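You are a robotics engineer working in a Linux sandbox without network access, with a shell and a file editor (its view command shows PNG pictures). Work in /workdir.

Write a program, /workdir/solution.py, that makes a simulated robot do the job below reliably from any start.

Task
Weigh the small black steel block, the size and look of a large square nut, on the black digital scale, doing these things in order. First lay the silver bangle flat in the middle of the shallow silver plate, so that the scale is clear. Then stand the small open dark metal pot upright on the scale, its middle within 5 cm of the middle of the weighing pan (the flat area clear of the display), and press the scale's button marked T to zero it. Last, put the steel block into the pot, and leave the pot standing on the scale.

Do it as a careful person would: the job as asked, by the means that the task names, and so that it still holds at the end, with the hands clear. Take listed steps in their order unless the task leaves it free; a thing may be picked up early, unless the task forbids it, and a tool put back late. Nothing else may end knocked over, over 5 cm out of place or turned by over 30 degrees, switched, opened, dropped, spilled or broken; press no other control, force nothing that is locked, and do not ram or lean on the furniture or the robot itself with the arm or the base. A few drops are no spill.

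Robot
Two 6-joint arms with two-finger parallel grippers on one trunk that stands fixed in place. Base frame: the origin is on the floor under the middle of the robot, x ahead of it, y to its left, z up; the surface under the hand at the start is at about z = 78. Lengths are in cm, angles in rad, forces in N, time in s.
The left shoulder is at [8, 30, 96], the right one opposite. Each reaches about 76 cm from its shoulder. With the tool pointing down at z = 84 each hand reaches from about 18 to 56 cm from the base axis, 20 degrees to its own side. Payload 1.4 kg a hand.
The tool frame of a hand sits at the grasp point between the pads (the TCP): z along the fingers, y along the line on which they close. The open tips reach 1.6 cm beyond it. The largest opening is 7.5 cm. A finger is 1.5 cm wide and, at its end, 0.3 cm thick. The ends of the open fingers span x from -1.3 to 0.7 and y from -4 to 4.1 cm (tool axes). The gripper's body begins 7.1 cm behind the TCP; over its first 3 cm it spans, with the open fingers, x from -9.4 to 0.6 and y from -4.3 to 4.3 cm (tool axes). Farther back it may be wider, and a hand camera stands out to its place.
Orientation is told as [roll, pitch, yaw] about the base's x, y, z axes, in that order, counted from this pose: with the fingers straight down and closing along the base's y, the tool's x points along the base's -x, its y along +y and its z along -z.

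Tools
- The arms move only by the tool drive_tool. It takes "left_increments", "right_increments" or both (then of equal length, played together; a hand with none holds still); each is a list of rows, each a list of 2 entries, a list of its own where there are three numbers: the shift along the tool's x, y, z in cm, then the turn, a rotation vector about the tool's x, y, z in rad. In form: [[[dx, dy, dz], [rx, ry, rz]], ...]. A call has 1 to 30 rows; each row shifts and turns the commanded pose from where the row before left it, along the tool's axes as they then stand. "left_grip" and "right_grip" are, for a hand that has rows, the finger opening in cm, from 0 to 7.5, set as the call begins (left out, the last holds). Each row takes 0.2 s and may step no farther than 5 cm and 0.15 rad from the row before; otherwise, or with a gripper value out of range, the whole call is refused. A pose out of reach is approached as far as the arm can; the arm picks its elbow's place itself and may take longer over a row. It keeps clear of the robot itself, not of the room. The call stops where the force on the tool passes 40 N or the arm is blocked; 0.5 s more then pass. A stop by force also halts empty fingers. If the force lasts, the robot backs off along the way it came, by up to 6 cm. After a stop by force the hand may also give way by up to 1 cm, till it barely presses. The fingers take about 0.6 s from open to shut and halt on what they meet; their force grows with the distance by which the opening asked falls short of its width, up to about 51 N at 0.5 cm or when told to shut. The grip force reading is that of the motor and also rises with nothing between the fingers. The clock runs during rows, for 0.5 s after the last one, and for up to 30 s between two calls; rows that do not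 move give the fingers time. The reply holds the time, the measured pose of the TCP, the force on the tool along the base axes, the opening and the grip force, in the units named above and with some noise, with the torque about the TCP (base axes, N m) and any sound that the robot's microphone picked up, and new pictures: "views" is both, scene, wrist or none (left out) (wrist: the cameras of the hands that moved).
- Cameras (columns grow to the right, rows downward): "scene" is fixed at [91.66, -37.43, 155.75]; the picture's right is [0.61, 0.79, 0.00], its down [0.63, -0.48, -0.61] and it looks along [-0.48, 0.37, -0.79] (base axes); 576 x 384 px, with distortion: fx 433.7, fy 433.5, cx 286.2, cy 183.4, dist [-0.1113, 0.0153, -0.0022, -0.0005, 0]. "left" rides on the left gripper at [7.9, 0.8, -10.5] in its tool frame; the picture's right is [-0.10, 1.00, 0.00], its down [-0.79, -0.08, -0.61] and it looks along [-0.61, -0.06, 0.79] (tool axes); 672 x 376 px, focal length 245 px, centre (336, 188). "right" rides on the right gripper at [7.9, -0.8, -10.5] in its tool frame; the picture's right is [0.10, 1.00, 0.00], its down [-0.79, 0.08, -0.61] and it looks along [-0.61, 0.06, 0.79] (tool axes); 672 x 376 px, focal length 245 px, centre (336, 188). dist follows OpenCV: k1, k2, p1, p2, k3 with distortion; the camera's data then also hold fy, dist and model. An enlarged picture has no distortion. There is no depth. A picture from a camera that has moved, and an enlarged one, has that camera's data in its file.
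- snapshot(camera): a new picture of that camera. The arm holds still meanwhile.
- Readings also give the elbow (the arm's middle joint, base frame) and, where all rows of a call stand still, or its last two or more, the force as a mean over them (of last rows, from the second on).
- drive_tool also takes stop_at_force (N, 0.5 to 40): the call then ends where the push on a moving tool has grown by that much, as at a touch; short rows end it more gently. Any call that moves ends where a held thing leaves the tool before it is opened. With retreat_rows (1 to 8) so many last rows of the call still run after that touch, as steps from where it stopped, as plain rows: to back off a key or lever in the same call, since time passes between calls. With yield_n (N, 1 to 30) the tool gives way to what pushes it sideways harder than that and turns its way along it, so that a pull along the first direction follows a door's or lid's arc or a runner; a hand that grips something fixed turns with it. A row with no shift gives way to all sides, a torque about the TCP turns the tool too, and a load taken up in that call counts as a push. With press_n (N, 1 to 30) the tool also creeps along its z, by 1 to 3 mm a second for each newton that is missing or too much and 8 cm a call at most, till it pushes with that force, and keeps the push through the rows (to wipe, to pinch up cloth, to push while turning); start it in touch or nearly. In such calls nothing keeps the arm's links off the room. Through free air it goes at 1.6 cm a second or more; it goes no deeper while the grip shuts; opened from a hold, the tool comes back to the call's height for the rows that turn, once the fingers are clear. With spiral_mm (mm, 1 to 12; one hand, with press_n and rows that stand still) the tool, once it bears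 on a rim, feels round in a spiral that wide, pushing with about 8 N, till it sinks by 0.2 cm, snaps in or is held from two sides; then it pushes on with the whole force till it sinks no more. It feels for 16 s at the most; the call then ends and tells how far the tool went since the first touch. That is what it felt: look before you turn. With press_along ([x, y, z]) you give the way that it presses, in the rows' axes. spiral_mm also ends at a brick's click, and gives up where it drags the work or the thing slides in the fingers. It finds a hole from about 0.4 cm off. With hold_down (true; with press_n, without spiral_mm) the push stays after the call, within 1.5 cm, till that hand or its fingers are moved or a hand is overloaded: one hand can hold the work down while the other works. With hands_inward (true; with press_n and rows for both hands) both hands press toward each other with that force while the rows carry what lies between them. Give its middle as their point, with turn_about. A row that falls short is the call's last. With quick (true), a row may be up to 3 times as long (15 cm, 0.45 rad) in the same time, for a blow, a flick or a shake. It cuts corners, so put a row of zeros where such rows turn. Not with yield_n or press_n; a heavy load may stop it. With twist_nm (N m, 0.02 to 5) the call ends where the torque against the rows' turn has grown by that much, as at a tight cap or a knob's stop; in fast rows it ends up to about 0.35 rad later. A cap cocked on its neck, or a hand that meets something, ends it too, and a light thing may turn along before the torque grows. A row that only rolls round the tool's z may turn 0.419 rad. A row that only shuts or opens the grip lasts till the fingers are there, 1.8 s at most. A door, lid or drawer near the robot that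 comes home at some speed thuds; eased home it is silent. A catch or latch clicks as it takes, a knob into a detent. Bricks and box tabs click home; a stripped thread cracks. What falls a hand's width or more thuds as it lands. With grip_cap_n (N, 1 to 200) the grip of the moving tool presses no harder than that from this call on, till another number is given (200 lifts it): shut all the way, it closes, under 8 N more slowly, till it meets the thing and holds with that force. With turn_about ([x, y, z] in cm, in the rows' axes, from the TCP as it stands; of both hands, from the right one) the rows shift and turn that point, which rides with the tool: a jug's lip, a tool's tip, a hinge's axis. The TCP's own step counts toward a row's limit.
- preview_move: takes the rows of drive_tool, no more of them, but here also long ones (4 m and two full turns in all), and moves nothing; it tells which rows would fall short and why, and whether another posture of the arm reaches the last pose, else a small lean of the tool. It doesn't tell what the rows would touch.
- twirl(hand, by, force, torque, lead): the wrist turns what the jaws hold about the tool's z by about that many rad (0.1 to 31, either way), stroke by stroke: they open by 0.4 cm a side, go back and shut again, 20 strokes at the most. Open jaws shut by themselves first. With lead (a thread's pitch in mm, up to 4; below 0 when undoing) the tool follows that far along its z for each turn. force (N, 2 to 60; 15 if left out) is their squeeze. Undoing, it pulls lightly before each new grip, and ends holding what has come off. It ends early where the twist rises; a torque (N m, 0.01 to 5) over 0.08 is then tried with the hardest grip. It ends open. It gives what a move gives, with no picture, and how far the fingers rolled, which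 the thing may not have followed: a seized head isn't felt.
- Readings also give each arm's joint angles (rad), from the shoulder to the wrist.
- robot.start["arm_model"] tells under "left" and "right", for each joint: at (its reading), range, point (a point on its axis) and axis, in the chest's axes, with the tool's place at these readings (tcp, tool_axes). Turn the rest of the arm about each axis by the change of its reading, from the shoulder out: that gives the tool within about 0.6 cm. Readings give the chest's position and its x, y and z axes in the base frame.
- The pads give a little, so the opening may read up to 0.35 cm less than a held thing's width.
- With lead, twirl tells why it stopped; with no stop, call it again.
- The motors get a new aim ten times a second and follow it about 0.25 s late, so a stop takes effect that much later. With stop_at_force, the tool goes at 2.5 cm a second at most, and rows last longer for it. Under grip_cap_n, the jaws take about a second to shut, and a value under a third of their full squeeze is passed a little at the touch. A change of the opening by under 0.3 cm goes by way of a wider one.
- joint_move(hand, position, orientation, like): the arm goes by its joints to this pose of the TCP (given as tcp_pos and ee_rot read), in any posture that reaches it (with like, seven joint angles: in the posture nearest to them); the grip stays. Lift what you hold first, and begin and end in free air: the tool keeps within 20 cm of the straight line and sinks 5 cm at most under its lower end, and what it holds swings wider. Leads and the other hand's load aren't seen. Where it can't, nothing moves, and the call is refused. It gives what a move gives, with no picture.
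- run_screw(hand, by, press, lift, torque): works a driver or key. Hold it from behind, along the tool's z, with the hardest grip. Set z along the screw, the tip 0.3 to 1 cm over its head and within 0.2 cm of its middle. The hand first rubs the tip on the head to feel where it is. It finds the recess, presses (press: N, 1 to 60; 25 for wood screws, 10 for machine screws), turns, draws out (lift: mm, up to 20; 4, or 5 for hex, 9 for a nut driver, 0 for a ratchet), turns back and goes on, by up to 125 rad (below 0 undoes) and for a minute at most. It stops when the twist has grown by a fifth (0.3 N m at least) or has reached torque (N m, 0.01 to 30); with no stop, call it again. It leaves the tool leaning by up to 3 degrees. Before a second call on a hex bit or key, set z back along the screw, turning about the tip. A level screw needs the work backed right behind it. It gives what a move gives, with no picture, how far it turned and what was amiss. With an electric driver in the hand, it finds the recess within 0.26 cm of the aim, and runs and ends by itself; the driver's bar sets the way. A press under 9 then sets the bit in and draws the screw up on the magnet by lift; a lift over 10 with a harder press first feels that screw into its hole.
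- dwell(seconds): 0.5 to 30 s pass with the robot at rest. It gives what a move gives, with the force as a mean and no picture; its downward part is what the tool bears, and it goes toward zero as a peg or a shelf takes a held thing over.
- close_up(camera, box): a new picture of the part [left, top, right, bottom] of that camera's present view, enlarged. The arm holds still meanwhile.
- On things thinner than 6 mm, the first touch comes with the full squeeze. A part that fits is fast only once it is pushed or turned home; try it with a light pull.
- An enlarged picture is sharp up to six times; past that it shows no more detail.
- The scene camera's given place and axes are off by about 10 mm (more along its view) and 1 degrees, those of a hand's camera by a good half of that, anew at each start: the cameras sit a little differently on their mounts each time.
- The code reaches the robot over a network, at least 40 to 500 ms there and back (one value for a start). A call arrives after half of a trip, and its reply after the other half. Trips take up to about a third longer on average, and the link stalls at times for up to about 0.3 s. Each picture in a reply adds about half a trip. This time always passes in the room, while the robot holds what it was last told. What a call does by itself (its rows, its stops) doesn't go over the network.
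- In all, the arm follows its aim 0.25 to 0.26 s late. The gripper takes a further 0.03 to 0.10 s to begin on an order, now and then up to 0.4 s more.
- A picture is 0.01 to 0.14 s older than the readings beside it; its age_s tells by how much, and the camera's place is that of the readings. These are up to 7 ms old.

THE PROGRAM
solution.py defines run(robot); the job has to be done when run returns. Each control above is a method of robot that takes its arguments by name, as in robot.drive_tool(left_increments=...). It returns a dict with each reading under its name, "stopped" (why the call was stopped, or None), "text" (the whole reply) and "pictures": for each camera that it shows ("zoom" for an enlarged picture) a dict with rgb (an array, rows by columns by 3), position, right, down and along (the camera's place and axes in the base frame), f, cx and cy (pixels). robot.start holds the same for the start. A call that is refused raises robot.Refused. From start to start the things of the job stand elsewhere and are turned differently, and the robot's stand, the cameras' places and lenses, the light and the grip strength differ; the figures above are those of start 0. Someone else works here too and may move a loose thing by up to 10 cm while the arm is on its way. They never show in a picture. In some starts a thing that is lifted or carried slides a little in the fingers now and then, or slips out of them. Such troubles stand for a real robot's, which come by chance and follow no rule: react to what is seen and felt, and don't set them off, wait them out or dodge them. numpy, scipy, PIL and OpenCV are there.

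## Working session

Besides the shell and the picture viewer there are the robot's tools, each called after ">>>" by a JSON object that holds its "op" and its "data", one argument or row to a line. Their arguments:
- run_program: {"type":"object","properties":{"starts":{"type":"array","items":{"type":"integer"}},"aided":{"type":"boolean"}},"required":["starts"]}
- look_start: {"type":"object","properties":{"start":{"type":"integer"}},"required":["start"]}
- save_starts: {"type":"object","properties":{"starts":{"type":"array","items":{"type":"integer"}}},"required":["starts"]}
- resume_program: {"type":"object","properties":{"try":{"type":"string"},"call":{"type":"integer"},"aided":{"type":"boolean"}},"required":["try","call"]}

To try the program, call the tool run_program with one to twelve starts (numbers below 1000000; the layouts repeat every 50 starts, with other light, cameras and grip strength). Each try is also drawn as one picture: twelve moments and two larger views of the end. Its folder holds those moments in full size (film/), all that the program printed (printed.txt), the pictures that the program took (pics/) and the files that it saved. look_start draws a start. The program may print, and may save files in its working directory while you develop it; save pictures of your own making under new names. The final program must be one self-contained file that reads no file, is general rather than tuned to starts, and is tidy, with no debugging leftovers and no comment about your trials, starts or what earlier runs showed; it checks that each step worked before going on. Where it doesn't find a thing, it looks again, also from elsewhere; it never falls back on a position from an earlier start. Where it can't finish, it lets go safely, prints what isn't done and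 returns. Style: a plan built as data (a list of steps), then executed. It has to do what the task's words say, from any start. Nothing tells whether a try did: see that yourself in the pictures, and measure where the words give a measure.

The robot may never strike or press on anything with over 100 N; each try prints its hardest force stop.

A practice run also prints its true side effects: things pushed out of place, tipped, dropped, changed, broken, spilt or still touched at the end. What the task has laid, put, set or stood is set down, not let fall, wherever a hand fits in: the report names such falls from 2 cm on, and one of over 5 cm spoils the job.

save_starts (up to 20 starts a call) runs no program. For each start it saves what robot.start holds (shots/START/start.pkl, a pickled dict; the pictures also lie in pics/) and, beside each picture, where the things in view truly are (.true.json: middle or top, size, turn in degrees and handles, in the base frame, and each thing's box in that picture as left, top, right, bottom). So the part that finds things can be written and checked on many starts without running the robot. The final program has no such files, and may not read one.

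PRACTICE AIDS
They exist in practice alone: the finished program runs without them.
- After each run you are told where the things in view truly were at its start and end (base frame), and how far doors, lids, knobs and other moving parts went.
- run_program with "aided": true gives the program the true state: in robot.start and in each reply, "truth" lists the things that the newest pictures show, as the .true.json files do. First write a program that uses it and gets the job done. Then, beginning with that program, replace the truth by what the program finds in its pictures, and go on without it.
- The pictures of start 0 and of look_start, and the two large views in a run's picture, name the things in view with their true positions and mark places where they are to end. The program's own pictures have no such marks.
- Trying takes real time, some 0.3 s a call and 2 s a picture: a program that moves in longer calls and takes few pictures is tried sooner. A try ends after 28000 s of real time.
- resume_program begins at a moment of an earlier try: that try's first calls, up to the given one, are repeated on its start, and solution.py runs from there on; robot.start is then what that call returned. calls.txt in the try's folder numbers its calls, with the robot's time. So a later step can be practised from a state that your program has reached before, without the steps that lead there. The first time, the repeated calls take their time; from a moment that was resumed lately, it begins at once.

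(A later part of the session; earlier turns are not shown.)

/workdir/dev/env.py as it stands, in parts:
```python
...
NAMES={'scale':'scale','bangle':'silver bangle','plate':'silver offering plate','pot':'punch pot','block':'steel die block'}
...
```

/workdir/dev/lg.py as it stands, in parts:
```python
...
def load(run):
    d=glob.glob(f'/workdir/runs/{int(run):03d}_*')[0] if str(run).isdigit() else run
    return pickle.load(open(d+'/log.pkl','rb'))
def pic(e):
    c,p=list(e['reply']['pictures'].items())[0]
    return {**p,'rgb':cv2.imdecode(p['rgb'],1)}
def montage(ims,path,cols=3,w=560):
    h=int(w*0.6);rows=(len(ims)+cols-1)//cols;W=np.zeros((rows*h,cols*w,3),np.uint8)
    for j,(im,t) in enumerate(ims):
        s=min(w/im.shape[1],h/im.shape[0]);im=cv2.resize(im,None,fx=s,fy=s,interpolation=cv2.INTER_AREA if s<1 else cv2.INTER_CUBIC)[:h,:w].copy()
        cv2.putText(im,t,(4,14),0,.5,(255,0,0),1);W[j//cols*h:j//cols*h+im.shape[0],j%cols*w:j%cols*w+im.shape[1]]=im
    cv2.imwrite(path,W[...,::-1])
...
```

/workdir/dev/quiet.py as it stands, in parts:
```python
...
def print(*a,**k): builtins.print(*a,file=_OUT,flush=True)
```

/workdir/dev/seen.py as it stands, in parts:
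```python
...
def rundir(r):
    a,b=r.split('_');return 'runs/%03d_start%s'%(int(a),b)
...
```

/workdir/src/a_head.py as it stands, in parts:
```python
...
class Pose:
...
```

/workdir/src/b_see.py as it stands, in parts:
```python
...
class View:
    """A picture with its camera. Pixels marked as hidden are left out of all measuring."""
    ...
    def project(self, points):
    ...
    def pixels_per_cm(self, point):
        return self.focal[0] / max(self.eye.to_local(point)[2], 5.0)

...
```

```bash
cd /workdir && for s in 100 106 110; do echo == $s; sed -n '/DROPPED block/,$p' runs/014_start$s/out.txt | cut -c1-150 | head -60; done
```

```text
== 100
DROPPED block 0.75 at [47.9 -0.7 80.1] tilt 90 scale-local [0.59 5.83 2.1 ]
Setback: injected slip
  [393] zoom   scale  m0.94 v1.00 n0.54 err [0.36 0.08 0.  ]  
  [394] zoom   plate  m0.86 v1.00 n0.31 err [0.83 0.15 0.  ]  
  [395] zoom   pot    m0.94 v1.00 n0.40 err [0.59 0.2  0.05]  
  [396] zoom   bangle m0.87 v1.00 n0.17 err [0.75 0.08 0.12]  
  [397] zoom   block  m0.09 v1.00 n0.04 err [-7.   24.96 -2.1 ]  MISS
  [398] scene  block  m0.57 v1.00 n0.55 err [-25.64  -6.09  -2.1 ]  MISS
  [399] zoom   block  m0.47 v1.00 n0.46 err [-26.67  -6.35  -2.1 ]  MISS
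  [400] zoom   scale  m0.98 v1.00 n0.53 err [0.16 0.06 0.  ]  
  zero? False
  [403] right  scale  m0.93 v0.62 n0.39 err [ 0.27 -0.12  0.  ] lift -0.59 slant [0.7 1. ] 
  [403] right  block  m0.16 v0.19 n0.14 err [ 0.14 -8.16 -0.3 ] lift 0.00 slant [-0. -0.] MISS
  [403] right  block  m0.56 v1.00 n0.53 err [ 0.75  0.24 -0.3 ] lift -0.01 slant [-0.  0.] MISS
  [404] zoom   block  m0.48 v0.48 n0.46 err [ 1.6 -2.  -0.3]  MISS
  [405] scene  block  m0.74 v1.00 n0.49 err [ 0.26  0.05 -0.3 ]  
  [406] zoom   block  m0.49 v1.00 n0.48 err [ 0.05  0.15 -0.3 ]  MISS
Done: the block is in the pot on the zeroed scale.
calls 408 time 518.7
== 106
DROPPED block 0.81 at [47.3 -2.7 80. ] tilt 90 scale-local [-2.64  2.46  2.  ]
Setback: injected slip
  [538] zoom   scale  m0.96 v1.00 n0.61 err [ 0.25 -0.15  0.  ]  
  [539] zoom   plate  m0.98 v1.00 n0.32 err [ 0.38 -0.09  0.  ]  
  [540] zoom   pot    m0.97 v1.00 n0.38 err [ 0.11 -0.13  0.05]  
  [541] zoom   bangle m0.87 v1.00 n0.32 err [ 0.22 -0.05  0.12]  
  [542] zoom   block  m0.02 v1.00 n0.02 err [-15.51   6.15  -2.  ]  MISS
  [543] scene  block  m0.62 v1.00 n0.54 err [-23.88  -4.8   -2.  ]  MISS
  [544] zoom   block  m0.48 v1.00 n0.41 err [-24.83  -5.08  -2.  ]  MISS
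  [545] zoom   scale  m0.96 v1.00 n0.60 err [ 0.02 -0.15  0.  ]  
  zero? False
  [548] right  scale  m0.92 v0.52 n0.34 err [0.06 0.04 0.  ] lift -0.44 slant [0.2 0.7] 
  [548] right  block  m0.43 v0.47 n0.25 err [ 0.89 -2.28 -0.2 ] lift -0.00 slant [-0. -0.] MISS
  [548] right  block  m0.58 v0.48 n0.55 err [ 9.63 -3.83 -0.2 ] lift -0.00 slant [-0.  0.] MISS
  [549] zoom   block  m0.14 v1.00 n0.10 err [ 4.54 -7.18 -0.2 ]  MISS
  [550] scene  block  m0.58 v1.00 n0.55 err [11.89 -3.37 -0.2 ]  MISS
  [551] zoom   block  m0.52 v1.00 n0.44 err [11.86 -3.35 -0.2 ]  MISS
Done: the block is in the pot on the zeroed scale.
calls 553 time 820.4
== 110
DROPPED block 0.68 at [44.5 -6.9 80.1] tilt 90 scale-local [-2.24  7.94  2.1 ]
Setback: injected slip
  [380] zoom   scale  m0.92 v1.00 n0.42 err [-0.36 -1.15  0.  ]  
  [381] zoom   plate  m0.95 v1.00 n0.31 err [-0.02 -0.8   0.  ]  
  [382] zoom   pot    m0.95 v1.00 n0.36 err [-0.52 -1.23  0.05]  
  [383] zoom   bangle m0.90 v1.00 n0.00 err [-0.15 -0.82  0.12]  
  [384] zoom   block  m0.02 v1.00 n0.02 err [-10.62  27.87  -2.1 ]  MISS
  [385] scene  block  m0.71 v1.00 n0.69 err [ 31.57 -18.7   -2.1 ]  
  [386] zoom   block  m0.45 v1.00 n0.41 err [ 31.73 -18.47  -2.1 ]  MISS
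  [387] zoom   block  m0.54 v1.00 n0.44 err [ 35.42 -12.22  -2.1 ]  MISS
  [388] zoom   block  m0.56 v1.00 n0.44 err [ 35.42 -12.23  -2.1 ]  MISS
  [389] zoom   scale  m0.95 v1.00 n0.44 err [-0.23 -0.97  0.  ]  
  zero? False
  [392] right  scale  m0.90 v0.60 n0.61 err [0.23 0.96 0.  ] lift -1.24 slant [0.7 0.7] 
  [392] right  block  m0.56 v0.45 n0.00 err [ 2.15 -4.85 -0.3 ] lift -0.00 slant [-0. -0.] MISS
  [392] right  block  m0.72 v0.96 n0.47 err [10.38 -5.41 -0.3 ] lift -0.00 slant [0. 0.] 
Step: put the steel block into the pot
  [398] right  scale  m0.60 v0.30 n0.22 err [0.07 1.18 0.  ] lift 0.22 slant [ 2.2 -0.8] 
  [398] right  scale  m0.60 v0.30 n0.30 err [0.07 1.18 0.  ] lift 0.22 slant [ 2.2 -0.8] 
  [398] right  block  m0.58 v0.92 n0.28 err [11.09 -8.21 -0.3 ] lift 0.02 slant [-0.  0.] MISS
  [398] right  block  m0.58 v0.92 n0.28 err [11.09 -8.21 -0.3 ] lift 0.02 slant [-0.  0.] MISS
  [400] right  scale  m0.85 v0.39 n0.45 err [0.37 0.52 0.  ] lift -0.00 slant [-1.   0.1] 
  [400] right  block  m0.65 v0.98 n0.51 err [10.42 -5.79 -0.3 ] lift -0.02 slant [0. 0.] MISS
  [400] right  block  m0.65 v0.98 n0.34 err [10.42 -5.79 -0.3 ] lift -0.02 slant [0. 0.] MISS
  [403] right  scale  m0.72 v0.35 n0.23 err [0.24 0.98 0.  ] lift 0.10 slant [1.  0.3] 
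  [403] right  scale  m0.72 v0.35 n0.35 err [0.24 0.98 0.  ] lift 0.10 slant [1.  0.3] 
  [403] right  block  m0.36 v1.00 n0.28 err [11.46 -5.21 -0.3 ] lift 0.00 slant [ 0. -0.] MISS
  [403] right  block  m0.33 v1.00 n0.28 err [ 6.33 -2.61 -0.3 ] lift 0.01 slant [0. 0.] MISS
  [406] right  scale  m0.47 v0.26 n0.25 err [0.23 0.8  0.  ] lift -0.01 slant [ 0.3 -0.2] MISS
  [406] right  scale  m0.47 v0.26 n0.33 err [0.23 0.8  0.  ] lift -0.01 slant [ 0.3 -0.2] MISS
  [406] right  block  m0.28 v0.76 n0.26 err [12.53 -3.02 -0.3 ] lift 0.00 slant [0. 0.] MISS
  [406] right  block  m0.31 v1.00 n0.26 err [ 5.34 -2.29 -0.3 ] lift 0.00 slant [-0. -0.] MISS
  [421] feel True [ 0.04 -0.01  0.14] rise -0.47
  [425] right  block  m0.04 v0.41 n0.03 err [10.56 -5.16 -0.3 ] lift 0.00 slant [-0. -0.] MISS
Setback: the fingers did not close well on the block
  [430] zoom   scale  m0.93 v1.00 n0.43 err [-0.34 -1.13  0.  ]  
  [431] zoom   plate  m0.95 v1.00 n0.31 err [-0.01 -0.79  0.  ]  
  [432] zoom   pot    m0.95 v1.00 n0.35 err [-0.5  -1.22  0.05]  
  [433] zoom   bangle m0.89 v1.00 n0.00 err [-0.14 -0.82  0.12]  
  [434] zoom   block  m0.50 v1.00 n0.45 err [12.47 -8.14 -0.3 ]  MISS
  [435] scene  block  m0.86 v1.00 n0.51 err [-0.87 -1.38 -0.3 ]  
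  [436] zoom   block  m0.66 v1.00 n0.00 err [-0.57 -1.34 -0.3 ]  MISS
  [437] zoom   scale  m0.95 v1.00 n0.45 err [-0.22 -0.97  0.  ]  
  zero? False
  [440] right  scale  m0.91 v0.61 n0.62 err [0.14 0.83 0.  ] lift -0.54 slant [-1.8 -1. ] 
  [440] right  block  m0.59 v0.45 n0.45 err [ 1.96 -5.13 -0.3 ] lift -0.00 slant [-0. -0.] MISS
  [440] right  block  m0.57 v0.94 n0.44 err [10.21 -5.47 -0.3 ] lift -0.01 slant [-0.  0.] MISS
  [441] zoom   block  m0.23 v0.39 n0.14 err [ 6.54 -8.29 -0.3 ]  MISS
  [442] scene  block  m0.87 v1.00 n0.51 err [-0.87 -1.37 -0.3 ]  
  [443] zoom   block  m0.68 v1.00 n0.37 err [-0.57 -1.34 -0.3 ]  MISS
Done: the block is in the pot on the zeroed scale.
calls 445 time 632.3
```

```bash
cd /workdir && python3 dev/lg.py calls runs/014_start107 158 167 | cut -c1-220; python3 dev/lg.py calls runs/014_start110 204 213 | cut -c1-220; cat dev/lg.py | head -40; cat dev/env.py
```

```text
158 r 240.6 2 sum [ 0.14 -0.02  0.27] p [43.49, -14.04, 81.81] F [-0.4, 0.3, 1.7] w 7.52 0.1  
159 r 242.3 4 sum [0. 0. 0.] p [43.52, -14.0, 81.8] F [-0.1, 0.4, 2.1] w 6.43 55.3  
160 r 243.2 1 sum [0. 0. 0.] p [43.52, -14.0, 81.8] F [0.3, 0.0, 2.3] w 6.43 55.0  
161 preview_move {'right_increments': [[[-6.387221927055218, 18.8806800399571 every row is in reach
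162 r 245.5 6 sum [-0.44  0.05 -1.43] p [43.14, -14.17, 81.91] F [0.5, 0.1, -3.7] w 6.43 54.9  
163 r 247.4 6 sum [-0.81  0.05 -1.2 ] p [42.85, -14.26, 82.72] F [0.0, 0.9, -4.0] w 6.43 55.2  
164 r 249.1 5 sum [-0.87 -0.01 -0.32] p [43.56, -13.94, 83.54] F [3.9, 1.7, -4.0] w 6.43 54.9  
165 r 251.5 11 sum [-1.09  5.6  -1.11] p [42.67, -9.24, 86.28] F [1.0, 0.4, 0.5] w 0.01 40.5 stopped in row 9 (right hand): the held thing left the tool; the commanded pose is now the measured one 
166 r 256.4 21 sum [ 23.22 -17.46 -18.93] p [21.93, -33.93, 99.54] F [2.0, 1.1, -1.0] w 0.01 39.7  
204 r 292.0 2 sum [ 0.11 -0.02  0.28] p [42.77, -28.9, 82.71] F [-0.4, 0.0, 2.4] w 7.45 0.0  
205 r 293.1 2 sum [ 0.1  -0.01  0.28] p [42.82, -28.85, 82.26] F [-1.2, 0.1, 2.2] w 7.45 0.0  
206 r 294.8 4 sum [0. 0. 0.] p [42.8, -28.89, 82.22] F [-1.8, -0.5, 2.9] w 6.42 50.5  
207 r 295.7 1 sum [0. 0. 0.] p [42.8, -28.89, 82.22] F [-2.2, 0.0, 1.7] w 6.42 50.9  
208 preview_move {'right_increments': [[[-8.508904469420266, 13.9079070807962 every row is in reach
209 r 298.3 8 sum [-1.03  0.05 -2.56] p [41.7, -28.97, 83.38] F [-0.7, -0.7, -4.7] w 6.42 50.8  
210 r 300.4 7 sum [-1.64  0.07 -1.04] p [42.75, -28.92, 85.03] F [0.9, -0.9, -3.5] w 6.42 51.7  
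211 r 302.9 15 sum [-5.5  11.31  1.23] p [46.29, -19.49, 87.24] F [1.5, 1.2, -1.3] w 0.01 35.7 stopped in row 10 (right hand): the held thing left the tool; the commanded pose is now the measured one 
212 r 307.4 19 sum [ 21.92 -10.98 -19.17] p [22.14, -34.09, 100.58] F [2.7, 0.5, 1.4] w 0.01 35.7  
import pickle,sys,glob,cv2,numpy as np
def load(run):
    d=glob.glob(f'/workdir/runs/{int(run):03d}_*')[0] if str(run).isdigit() else run
    return pickle.load(open(d+'/log.pkl','rb'))
def pic(e):
    c,p=list(e['reply']['pictures'].items())[0]
    return {**p,'rgb':cv2.imdecode(p['rgb'],1)}
def montage(ims,path,cols=3,w=560):
    h=int(w*0.6);rows=(len(ims)+cols-1)//cols;W=np.zeros((rows*h,cols*w,3),np.uint8)
    for j,(im,t) in enumerate(ims):
        s=min(w/im.shape[1],h/im.shape[0]);im=cv2.resize(im,None,fx=s,fy=s,interpolation=cv2.INTER_AREA if s<1 else cv2.INTER_CUBIC)[:h,:w].copy()
        cv2.putText(im,t,(4,14),0,.5,(255,0,0),1);W[j//cols*h:j//cols*h+im.shape[0],j%cols*w:j%cols*w+im.shape[1]]=im
    cv2.imwrite(path,W[...,::-1])
if __name__=='__main__':
    L=load(sys.argv[2]);np.set_printoptions(precision=2,suppress=True)
    if sys.argv[1]=='calls':
        for i in range(int(sys.argv[3]),min(len(L),int(sys.argv[4]))):
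            e=L[i];r=e['reply'];hs=[h for h in('left','right') if h+'_increments' in e['args']]
            if hs and e['call']=='drive_tool':
                h=hs[0];rows=e['args'][h+'_increments']
                print(i,h[0],r['time_s'],len(rows),'sum',np.sum([x[0] for x in rows],0),'p',r[h+'_tcp_pos'],'F',r[h+'_force'],'w',r[h+'_grip_width'],r[h+'_grip_force'],r['stopped'] or '',r.get('heard',''))
            else: print(i,e['call'],str(e['args'])[:60],r['text'][:150] if e['call']=='preview_move' else '')
    else:
        sel=sys.argv[3:]
        montage([(pic(e)['rgb'],f"{i} {e['tag']}") for i,e in enumerate(L) if e['reply']['pictures'] and i and (not sel or e['tag'] in sel or str(i) in sel)],'/workdir/dev/w.png')
import sys,glob,pickle,json,time
sys.path.insert(0,'/workdir/dev')
from lg import *
exec(''.join(open(f).read() for f in sorted(glob.glob('/workdir/src/*.py'))))
np.set_printoptions(precision=2,suppress=True,linewidth=200)
NAMES={'scale':'scale','bangle':'silver bangle','plate':'silver offering plate','pot':'punch pot','block':'steel die block'}
HALF={'scale':.9,'bangle':.42,'plate':.8,'pot':2.75,'block':.8}
def truth(lst,out=None):
    out={} if out is None else out
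    T={t['name']:t for t in lst}
    if 'silver plate' in T and 'silver offering plate' not in T: T['silver offering plate']=dict(centre=np.array(T['silver plate']['top'])+[0,0,.3],yaw=0,tilt=0)
    for n,m in NAMES.items():
        if m in T:
            t=T[m];out[n]=Pose(np.array(t['centre'])-HALF[n]*UP,spin(np.radians(t['yaw']+(90 if n=='scale' else 0))));out[n].t=t['tilt']
    return out
def shot(i):
    s=pickle.load(open(f'/workdir/shots/{i}/start.pkl','rb'));T={}
    for c in('left','right','scene'): truth(json.load(open(f'/workdir/shots/{i}/pics/000_{c}.true.json'))['things'],T)
    return s,T
def readpose(r,h): return Pose(np.array(r[h+'_tcp_pos'],float),Rotation.from_euler('xyz',r[h+'_ee_rot']).as_matrix()@FINGERS_DOWN)
def overlay(rgb,view,items,k=3,box=None,pad=15,gamma=.7):
    uvs=[]
    for name,pose,dark in items:
        e=SHAPES[name].edges(pose.to_local(view.eye.p),dark);uvs.append(view.project(pose.to_world(e.points)))
    u=np.vstack(uvs);H,W=rgb.shape[:2]
    x0,y0,x1,y1=box or (int(np.clip(u[:,0].min()-pad,0,W-20)),int(np.clip(u[:,1].min()-pad,0,H-20)),int(np.clip(u[:,0].max()+pad,20,W)),int(np.clip(u[:,1].max()+pad,20,H)))
    k=min(560/(x1-x0),336/(y1-y0))
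    im=cv2.resize((255*(rgb[y0:y1,x0:x1]/255.)**gamma).astype(np.uint8),None,fx=k,fy=k,interpolation=cv2.INTER_CUBIC)
    for p in u:
        q=((p-[x0,y0]+.5)*k-.5).round().astype(int)
        if abs(q).max()<5000: cv2.circle(im,tuple(q),1,(255,0,0),-1)
    return im
def dview(d):
    p={**d['pic'],'rgb':cv2.imdecode(d['pic']['rgb'],1)};T={k:Pose(*q) for k,q in d['T'].items()}
    if d['cam']=='zoom':
        k=min(1,DETAIL/View(p).pixels_per_cm(T['scale'].p));p={**p,'rgb':cv2.resize(p['rgb'],None,fx=k,fy=k,interpolation=cv2.INTER_AREA),'f':p['f']*k,'cx':p['cx']*k,'cy':p['cy']*k};v=View(p)
    else: v=View(p);v.eye=Pose(*d['eye']);v.hidden=cv2.imdecode(d['hidden'],0)
    return p,v,T
def level(v,m,pivot):
    v=copy(v);Q=turn(-m.slant);v.eye=Pose(Q@(v.eye.p-pivot)+pivot-m.lift*UP,Q@v.eye.R);return v
```

```bash
cd /workdir && cat > dev/tr.py <<'E'
from env import *
L=load('runs/'+sys.argv[1]);name=NAMES[sys.argv[2]];last=None
for i,e in enumerate(L):
    for t in e['reply'].get('truth') or []:
        if t['name']==name:
            s=(tuple(t['centre']),t['tilt'])
            if s!=last: print(i,e['reply'].get('time_s'),s,t['yaw']);last=s
E
cd dev && cd .. && PYTHONPATH=dev python3 dev/tr.py 014_start107 pot; PYTHONPATH=dev python3 dev/tr.py 014_start110 pot; sed -n 160,168p runs/014_start107/calls.txt | cut -c1-200
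```

```text
160 243.2 s drive_tool
161 243.6 s preview_move
162 245.5 s drive_tool
163 247.4 s drive_tool
164 249.1 s drive_tool
165 251.5 s drive_tool
166 256.4 s drive_tool
167 256.7 s close_up
168 257.3 s close_upTraceback (most recent call last):
  File "/workdir/dev/tr.py", line 1, in <module>
    from env import *
  File "/workdir/dev/env.py", line 3, in <module>
    from lg import *
  File "/workdir/dev/lg.py", line 1, in <module>
    import pickle,sys,glob,cv2,numpy as np
ModuleNotFoundError: No module named 'cv2'
Traceback (most recent call last):
  File "/workdir/dev/tr.py", line 1, in <module>
    from env import *
  File "/workdir/dev/env.py", line 3, in <module>
    from lg import *
  File "/workdir/dev/lg.py", line 1, in <module>
    import pickle,sys,glob,cv2,numpy as np
ModuleNotFoundError: No module named 'cv2'
```

```bash
cd /workdir && python3 dev/tr.py 014_start107 pot; python3 dev/tr.py 014_start110 pot; sed -n 76,110p runs/014_start107/out.txt | cut -c1-140
```

```text
0 0.0 ((43.9, -13.7, 80.7), 0) -51.0
159 242.3 ((43.9, -13.7, 80.8), 0) -51.0
162 245.5 ((43.5, -13.9, 80.8), 1) -51.0
163 247.4 ((43.2, -14.0, 81.5), 2) -51.0
164 249.1 ((44.0, -13.7, 82.4), 0) -51.0
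165 251.5 ((43.2, -11.7, 80.7), 0) -47.0
201 297.3 ((43.2, -11.7, 80.8), 0) -47.0
204 300.4 ((42.8, -11.9, 80.8), 1) -47.0
205 302.5 ((42.7, -11.9, 81.4), 1) -49.0
206 304.0 ((43.0, -11.7, 81.7), 1) -49.0
207 307.7 ((40.6, 0.6, 84.7), 1) -34.0
208 310.2 ((40.0, 4.3, 84.0), 1) -30.0
211 313.8 ((40.2, 5.0, 83.2), 2) -30.0
212 315.1 ((40.5, 5.6, 83.2), 1) -30.0
213 316.2 ((40.3, 5.4, 83.2), 1) -30.0
215 318.4 ((40.4, 5.4, 83.1), 1) -30.0
216 319.5 ((40.4, 5.5, 82.9), 1) -29.0
217 320.6 ((40.4, 5.5, 82.6), 1) -29.0
221 324.9 ((40.3, 5.5, 82.6), 1) -29.0
222 326.0 ((40.3, 5.5, 82.6), 2) -29.0
225 330.2 ((40.3, 5.5, 82.5), 0) -29.0
397 569.4 ((40.1, 5.6, 82.5), 0) -33.0
0 0.0 ((43.3, -35.8, 80.7), 0) 20.0
159 233.0 ((42.5, -35.6, 80.9), 2) 20.0
160 234.9 ((42.9, -35.7, 81.9), 1) 20.0
161 238.0 ((44.6, -28.5, 84.3), 1) 30.0
162 239.7 ((43.1, -29.0, 80.7), 0) 29.0
209 298.3 ((41.9, -29.1, 81.8), 3) 29.0
210 300.4 ((43.0, -29.0, 83.4), 0) 29.0
211 302.9 ((42.6, -26.6, 80.7), 0) 27.0
251 353.8 ((42.6, -26.5, 80.8), 0) 27.0
254 357.3 ((41.3, -26.7, 82.4), 3) 27.0
255 359.4 ((42.5, -26.5, 83.9), 0) 27.0
256 362.9 ((47.6, -16.1, 85.7), 1) 40.0
257 364.4 ((47.7, -16.0, 85.3), 1) 40.0
261 369.9 ((48.0, -14.2, 85.0), 2) 42.0
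264 374.2 ((48.5, -13.9, 84.7), 2) 43.0
265 375.3 ((48.7, -13.8, 84.7), 1) 43.0
266 376.4 ((48.6, -13.8, 84.4), 1) 43.0
267 377.5 ((48.6, -13.8, 84.1), 1) 43.0
268 378.6 ((48.4, -13.8, 83.8), 1) 43.0
269 379.7 ((48.5, -13.8, 83.5), 1) 43.0
270 380.8 ((48.4, -13.8, 83.2), 1) 43.0
271 381.9 ((48.4, -13.8, 82.9), 1) 43.0
272 383.0 ((48.2, -13.9, 82.6), 1) 46.0
273 384.1 ((48.3, -13.9, 82.6), 1) 46.0
274 385.2 ((48.4, -13.8, 82.6), 1) 46.0
278 390.5 ((48.4, -13.8, 82.5), 0) 46.0
  [201] grip right 6.42 tilt 19 r 41
  [202] right  pot    m0.84 v0.54 n0.00 err [-0.14 -0.07 -0.05] lift -0.02 slant [ 0.1 -0.1] 
  [209] right  scale  m0.91 v0.55 n0.45 err [-0.18  0.2   0.  ] lift -0.01 slant [-0.1 -0.2] 
  [224] feel True [0.02 0.02 1.18] rise 0.02
  [228] zoom   scale  m0.91 v0.98 n0.78 err [-0.2  -0.42  0.  ]  
  [229] zoom   plate  m0.91 v1.00 n0.36 err [-0.67 -0.43  0.  ]  
  [230] zoom   pot    m0.92 v1.00 n0.45 err [-0.17 -0.36  0.05]  
  [231] zoom   bangle m0.74 v1.00 n0.00 err [-0.77 -0.24  0.12]  
  [232] zoom   block  m0.86 v1.00 n0.00 err [-0.35 -0.4   0.  ]  
Step: press T to zero the scale
  [237] right  scale  m0.89 v0.70 n0.35 err [ 0.01 -0.27  0.  ] lift -0.02 slant [-0.1  0.1] 
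  [240] right  scale  m0.75 v0.42 n0.30 err [-0.02  0.18  0.  ] lift -0.25 slant [ 0.2 -0.7] 
  [240] right  scale  m0.75 v0.42 n0.27 err [-0.02  0.18  0.  ] lift -0.25 slant [ 0.2 -0.7] 
  [249] heard: click
  [253] feel True [-0.04 -0.12  0.07] rise 0.30
  [256] right  scale  m0.81 v0.64 n0.35 err [-0.   -0.08  0.  ]  
  zero? True
  [258] zoom   scale  m0.92 v1.00 n0.79 err [-0.19 -0.42  0.  ]  
  [259] zoom   plate  m0.91 v1.00 n0.36 err [-0.67 -0.43  0.  ]  
  [260] zoom   pot    m0.92 v1.00 n0.42 err [-0.16 -0.37  0.05]  
  [261] zoom   bangle m0.75 v1.00 n0.00 err [-0.76 -0.25  0.12]  
  [262] zoom   block  m0.85 v1.00 n0.58 err [-0.36 -0.41  0.  ]  
Step: put the steel block into the pot
  [267] left   block  m0.91 v1.00 n0.49 err [-0.3  -0.48  0.  ] lift 0.07 slant [-0. -0.] 
  [271] left   block  m0.87 v1.00 n0.58 err [-0.24 -0.3   0.  ] lift 0.12 slant [0. 0.] 
  [292] feel True [ 0.1  -0.03  0.03] rise -0.04
  [298] left   block  m0.84 v1.00 n0.39 err [-0.28 -0.33  0.  ] lift 0.00 slant [0. 0.] 
  [300] grip left 1.85 tilt 18 r 30
DROPPED block 0.71 at [42.4 15.7 78.3] tilt 90 scale-local [ 4.36 11.06  0.3 ]
Setback: injected slip
  [309] zoom   scale  m0.90 v1.00 n0.78 err [-0.19 -0.42  0.  ]  
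  [310] zoom   plate  m0.91 v1.00 n0.36 err [-0.67 -0.42  0.  ]  
  [311] zoom   pot    m0.92 v1.00 n0.45 err [-0.16 -0.36  0.05]  
  [312] zoom   bangle m0.75 v1.00 n0.33 err [-0.77 -0.24  0.12]  
  [313] zoom   block  m0.10 v0.56 n0.08 err [-6.54 -1.82 -0.3 ]  MISS
```

```bash
cd /workdir && cat > dev/crop.py <<'E'
from env import *
from seen import rundir
# crop.py thing RUN:idx,... -> crops round the true place
name=sys.argv[1];ims=[];half=float(sys.argv[2])
for a in sys.argv[3:]:
    r,idx=a.split(':');L=load(rundir(r))
    for i in map(int,idx.split(',')):
        p=pic(L[i]);v=View(p)
        if 'seen' in L[i]: v.eye=Pose(*L[i]['seen'][-1]['eye'])
        c=[t['centre'] for e in L[:i+1] for t in e['reply'].get('truth') or [] if t['name']==NAMES[name]][-1]
        u=v.project(np.array(c));h=half*v.pixels_per_cm(np.array(c))
        k=300/(2*h);M=np.array([[k,0,250-k*u[0]],[0,k,150-k*u[1]]])
        ims.append((cv2.warpAffine((255*(p['rgb']/255.)**.6).astype(np.uint8),M,(500,300),flags=cv2.INTER_CUBIC),f'{r}:{i}'))
montage(ims,'dev/w.png',4,375)
E
python3 dev/crop.py block 3 14_100:400,403,406 14_106:545,548 14_110:389,392,400,436,440 14_107:313,315; sed -n 110,125p runs/014_start107/out.txt | cut -c1-140
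```

```text
  [313] zoom   block  m0.10 v0.56 n0.08 err [-6.54 -1.82 -0.3 ]  MISS
  [314] scene  block  m0.75 v1.00 n0.69 err [-20.27 -49.53  -0.3 ]  
  [315] zoom   block  m0.61 v1.00 n0.56 err [-20.36 -49.52  -0.3 ]  MISS
  [316] zoom   block  m0.49 v1.00 n0.42 err [-29.12  29.12  -0.3 ]  MISS
  [317] zoom   block  m0.51 v1.00 n0.49 err [-30.25 -44.29  -0.3 ]  MISS
  [318] zoom   scale  m0.89 v1.00 n0.37 err [-0.19 -0.4   0.  ]  
  zero? True
  [319] zoom   block  m0.10 v0.53 n0.07 err [-6.6 -1.8 -0.3]  MISS
  [320] scene  block  m0.68 v1.00 n0.68 err [-29.71 -45.04  -0.3 ]  
  [321] zoom   block  m0.49 v1.00 n0.46 err [-30.44 -48.98  -0.3 ]  MISS
  [322] zoom   block  m0.53 v1.00 n0.49 err [-27.56 -48.51  -0.3 ]  MISS
  [323] zoom   block  m0.63 v1.00 n0.55 err [-20.38 -49.52  -0.3 ]  MISS
  [326] left   block  m0.27 v0.47 n0.23 err [-10.66  -2.92  -0.3 ] lift 0.00 slant [ 0. -0.] MISS
  [326] left   block  m0.75 v0.53 n0.51 err [-0.35 -0.4  -0.3 ] lift -0.01 slant [0. 0.] 
Step: put the steel block into the pot
  [332] left   block  m0.53 v0.92 n0.44 err [ 0.26 -1.15 -0.3 ] lift 0.05 slant [-0. -0.] MISS
```

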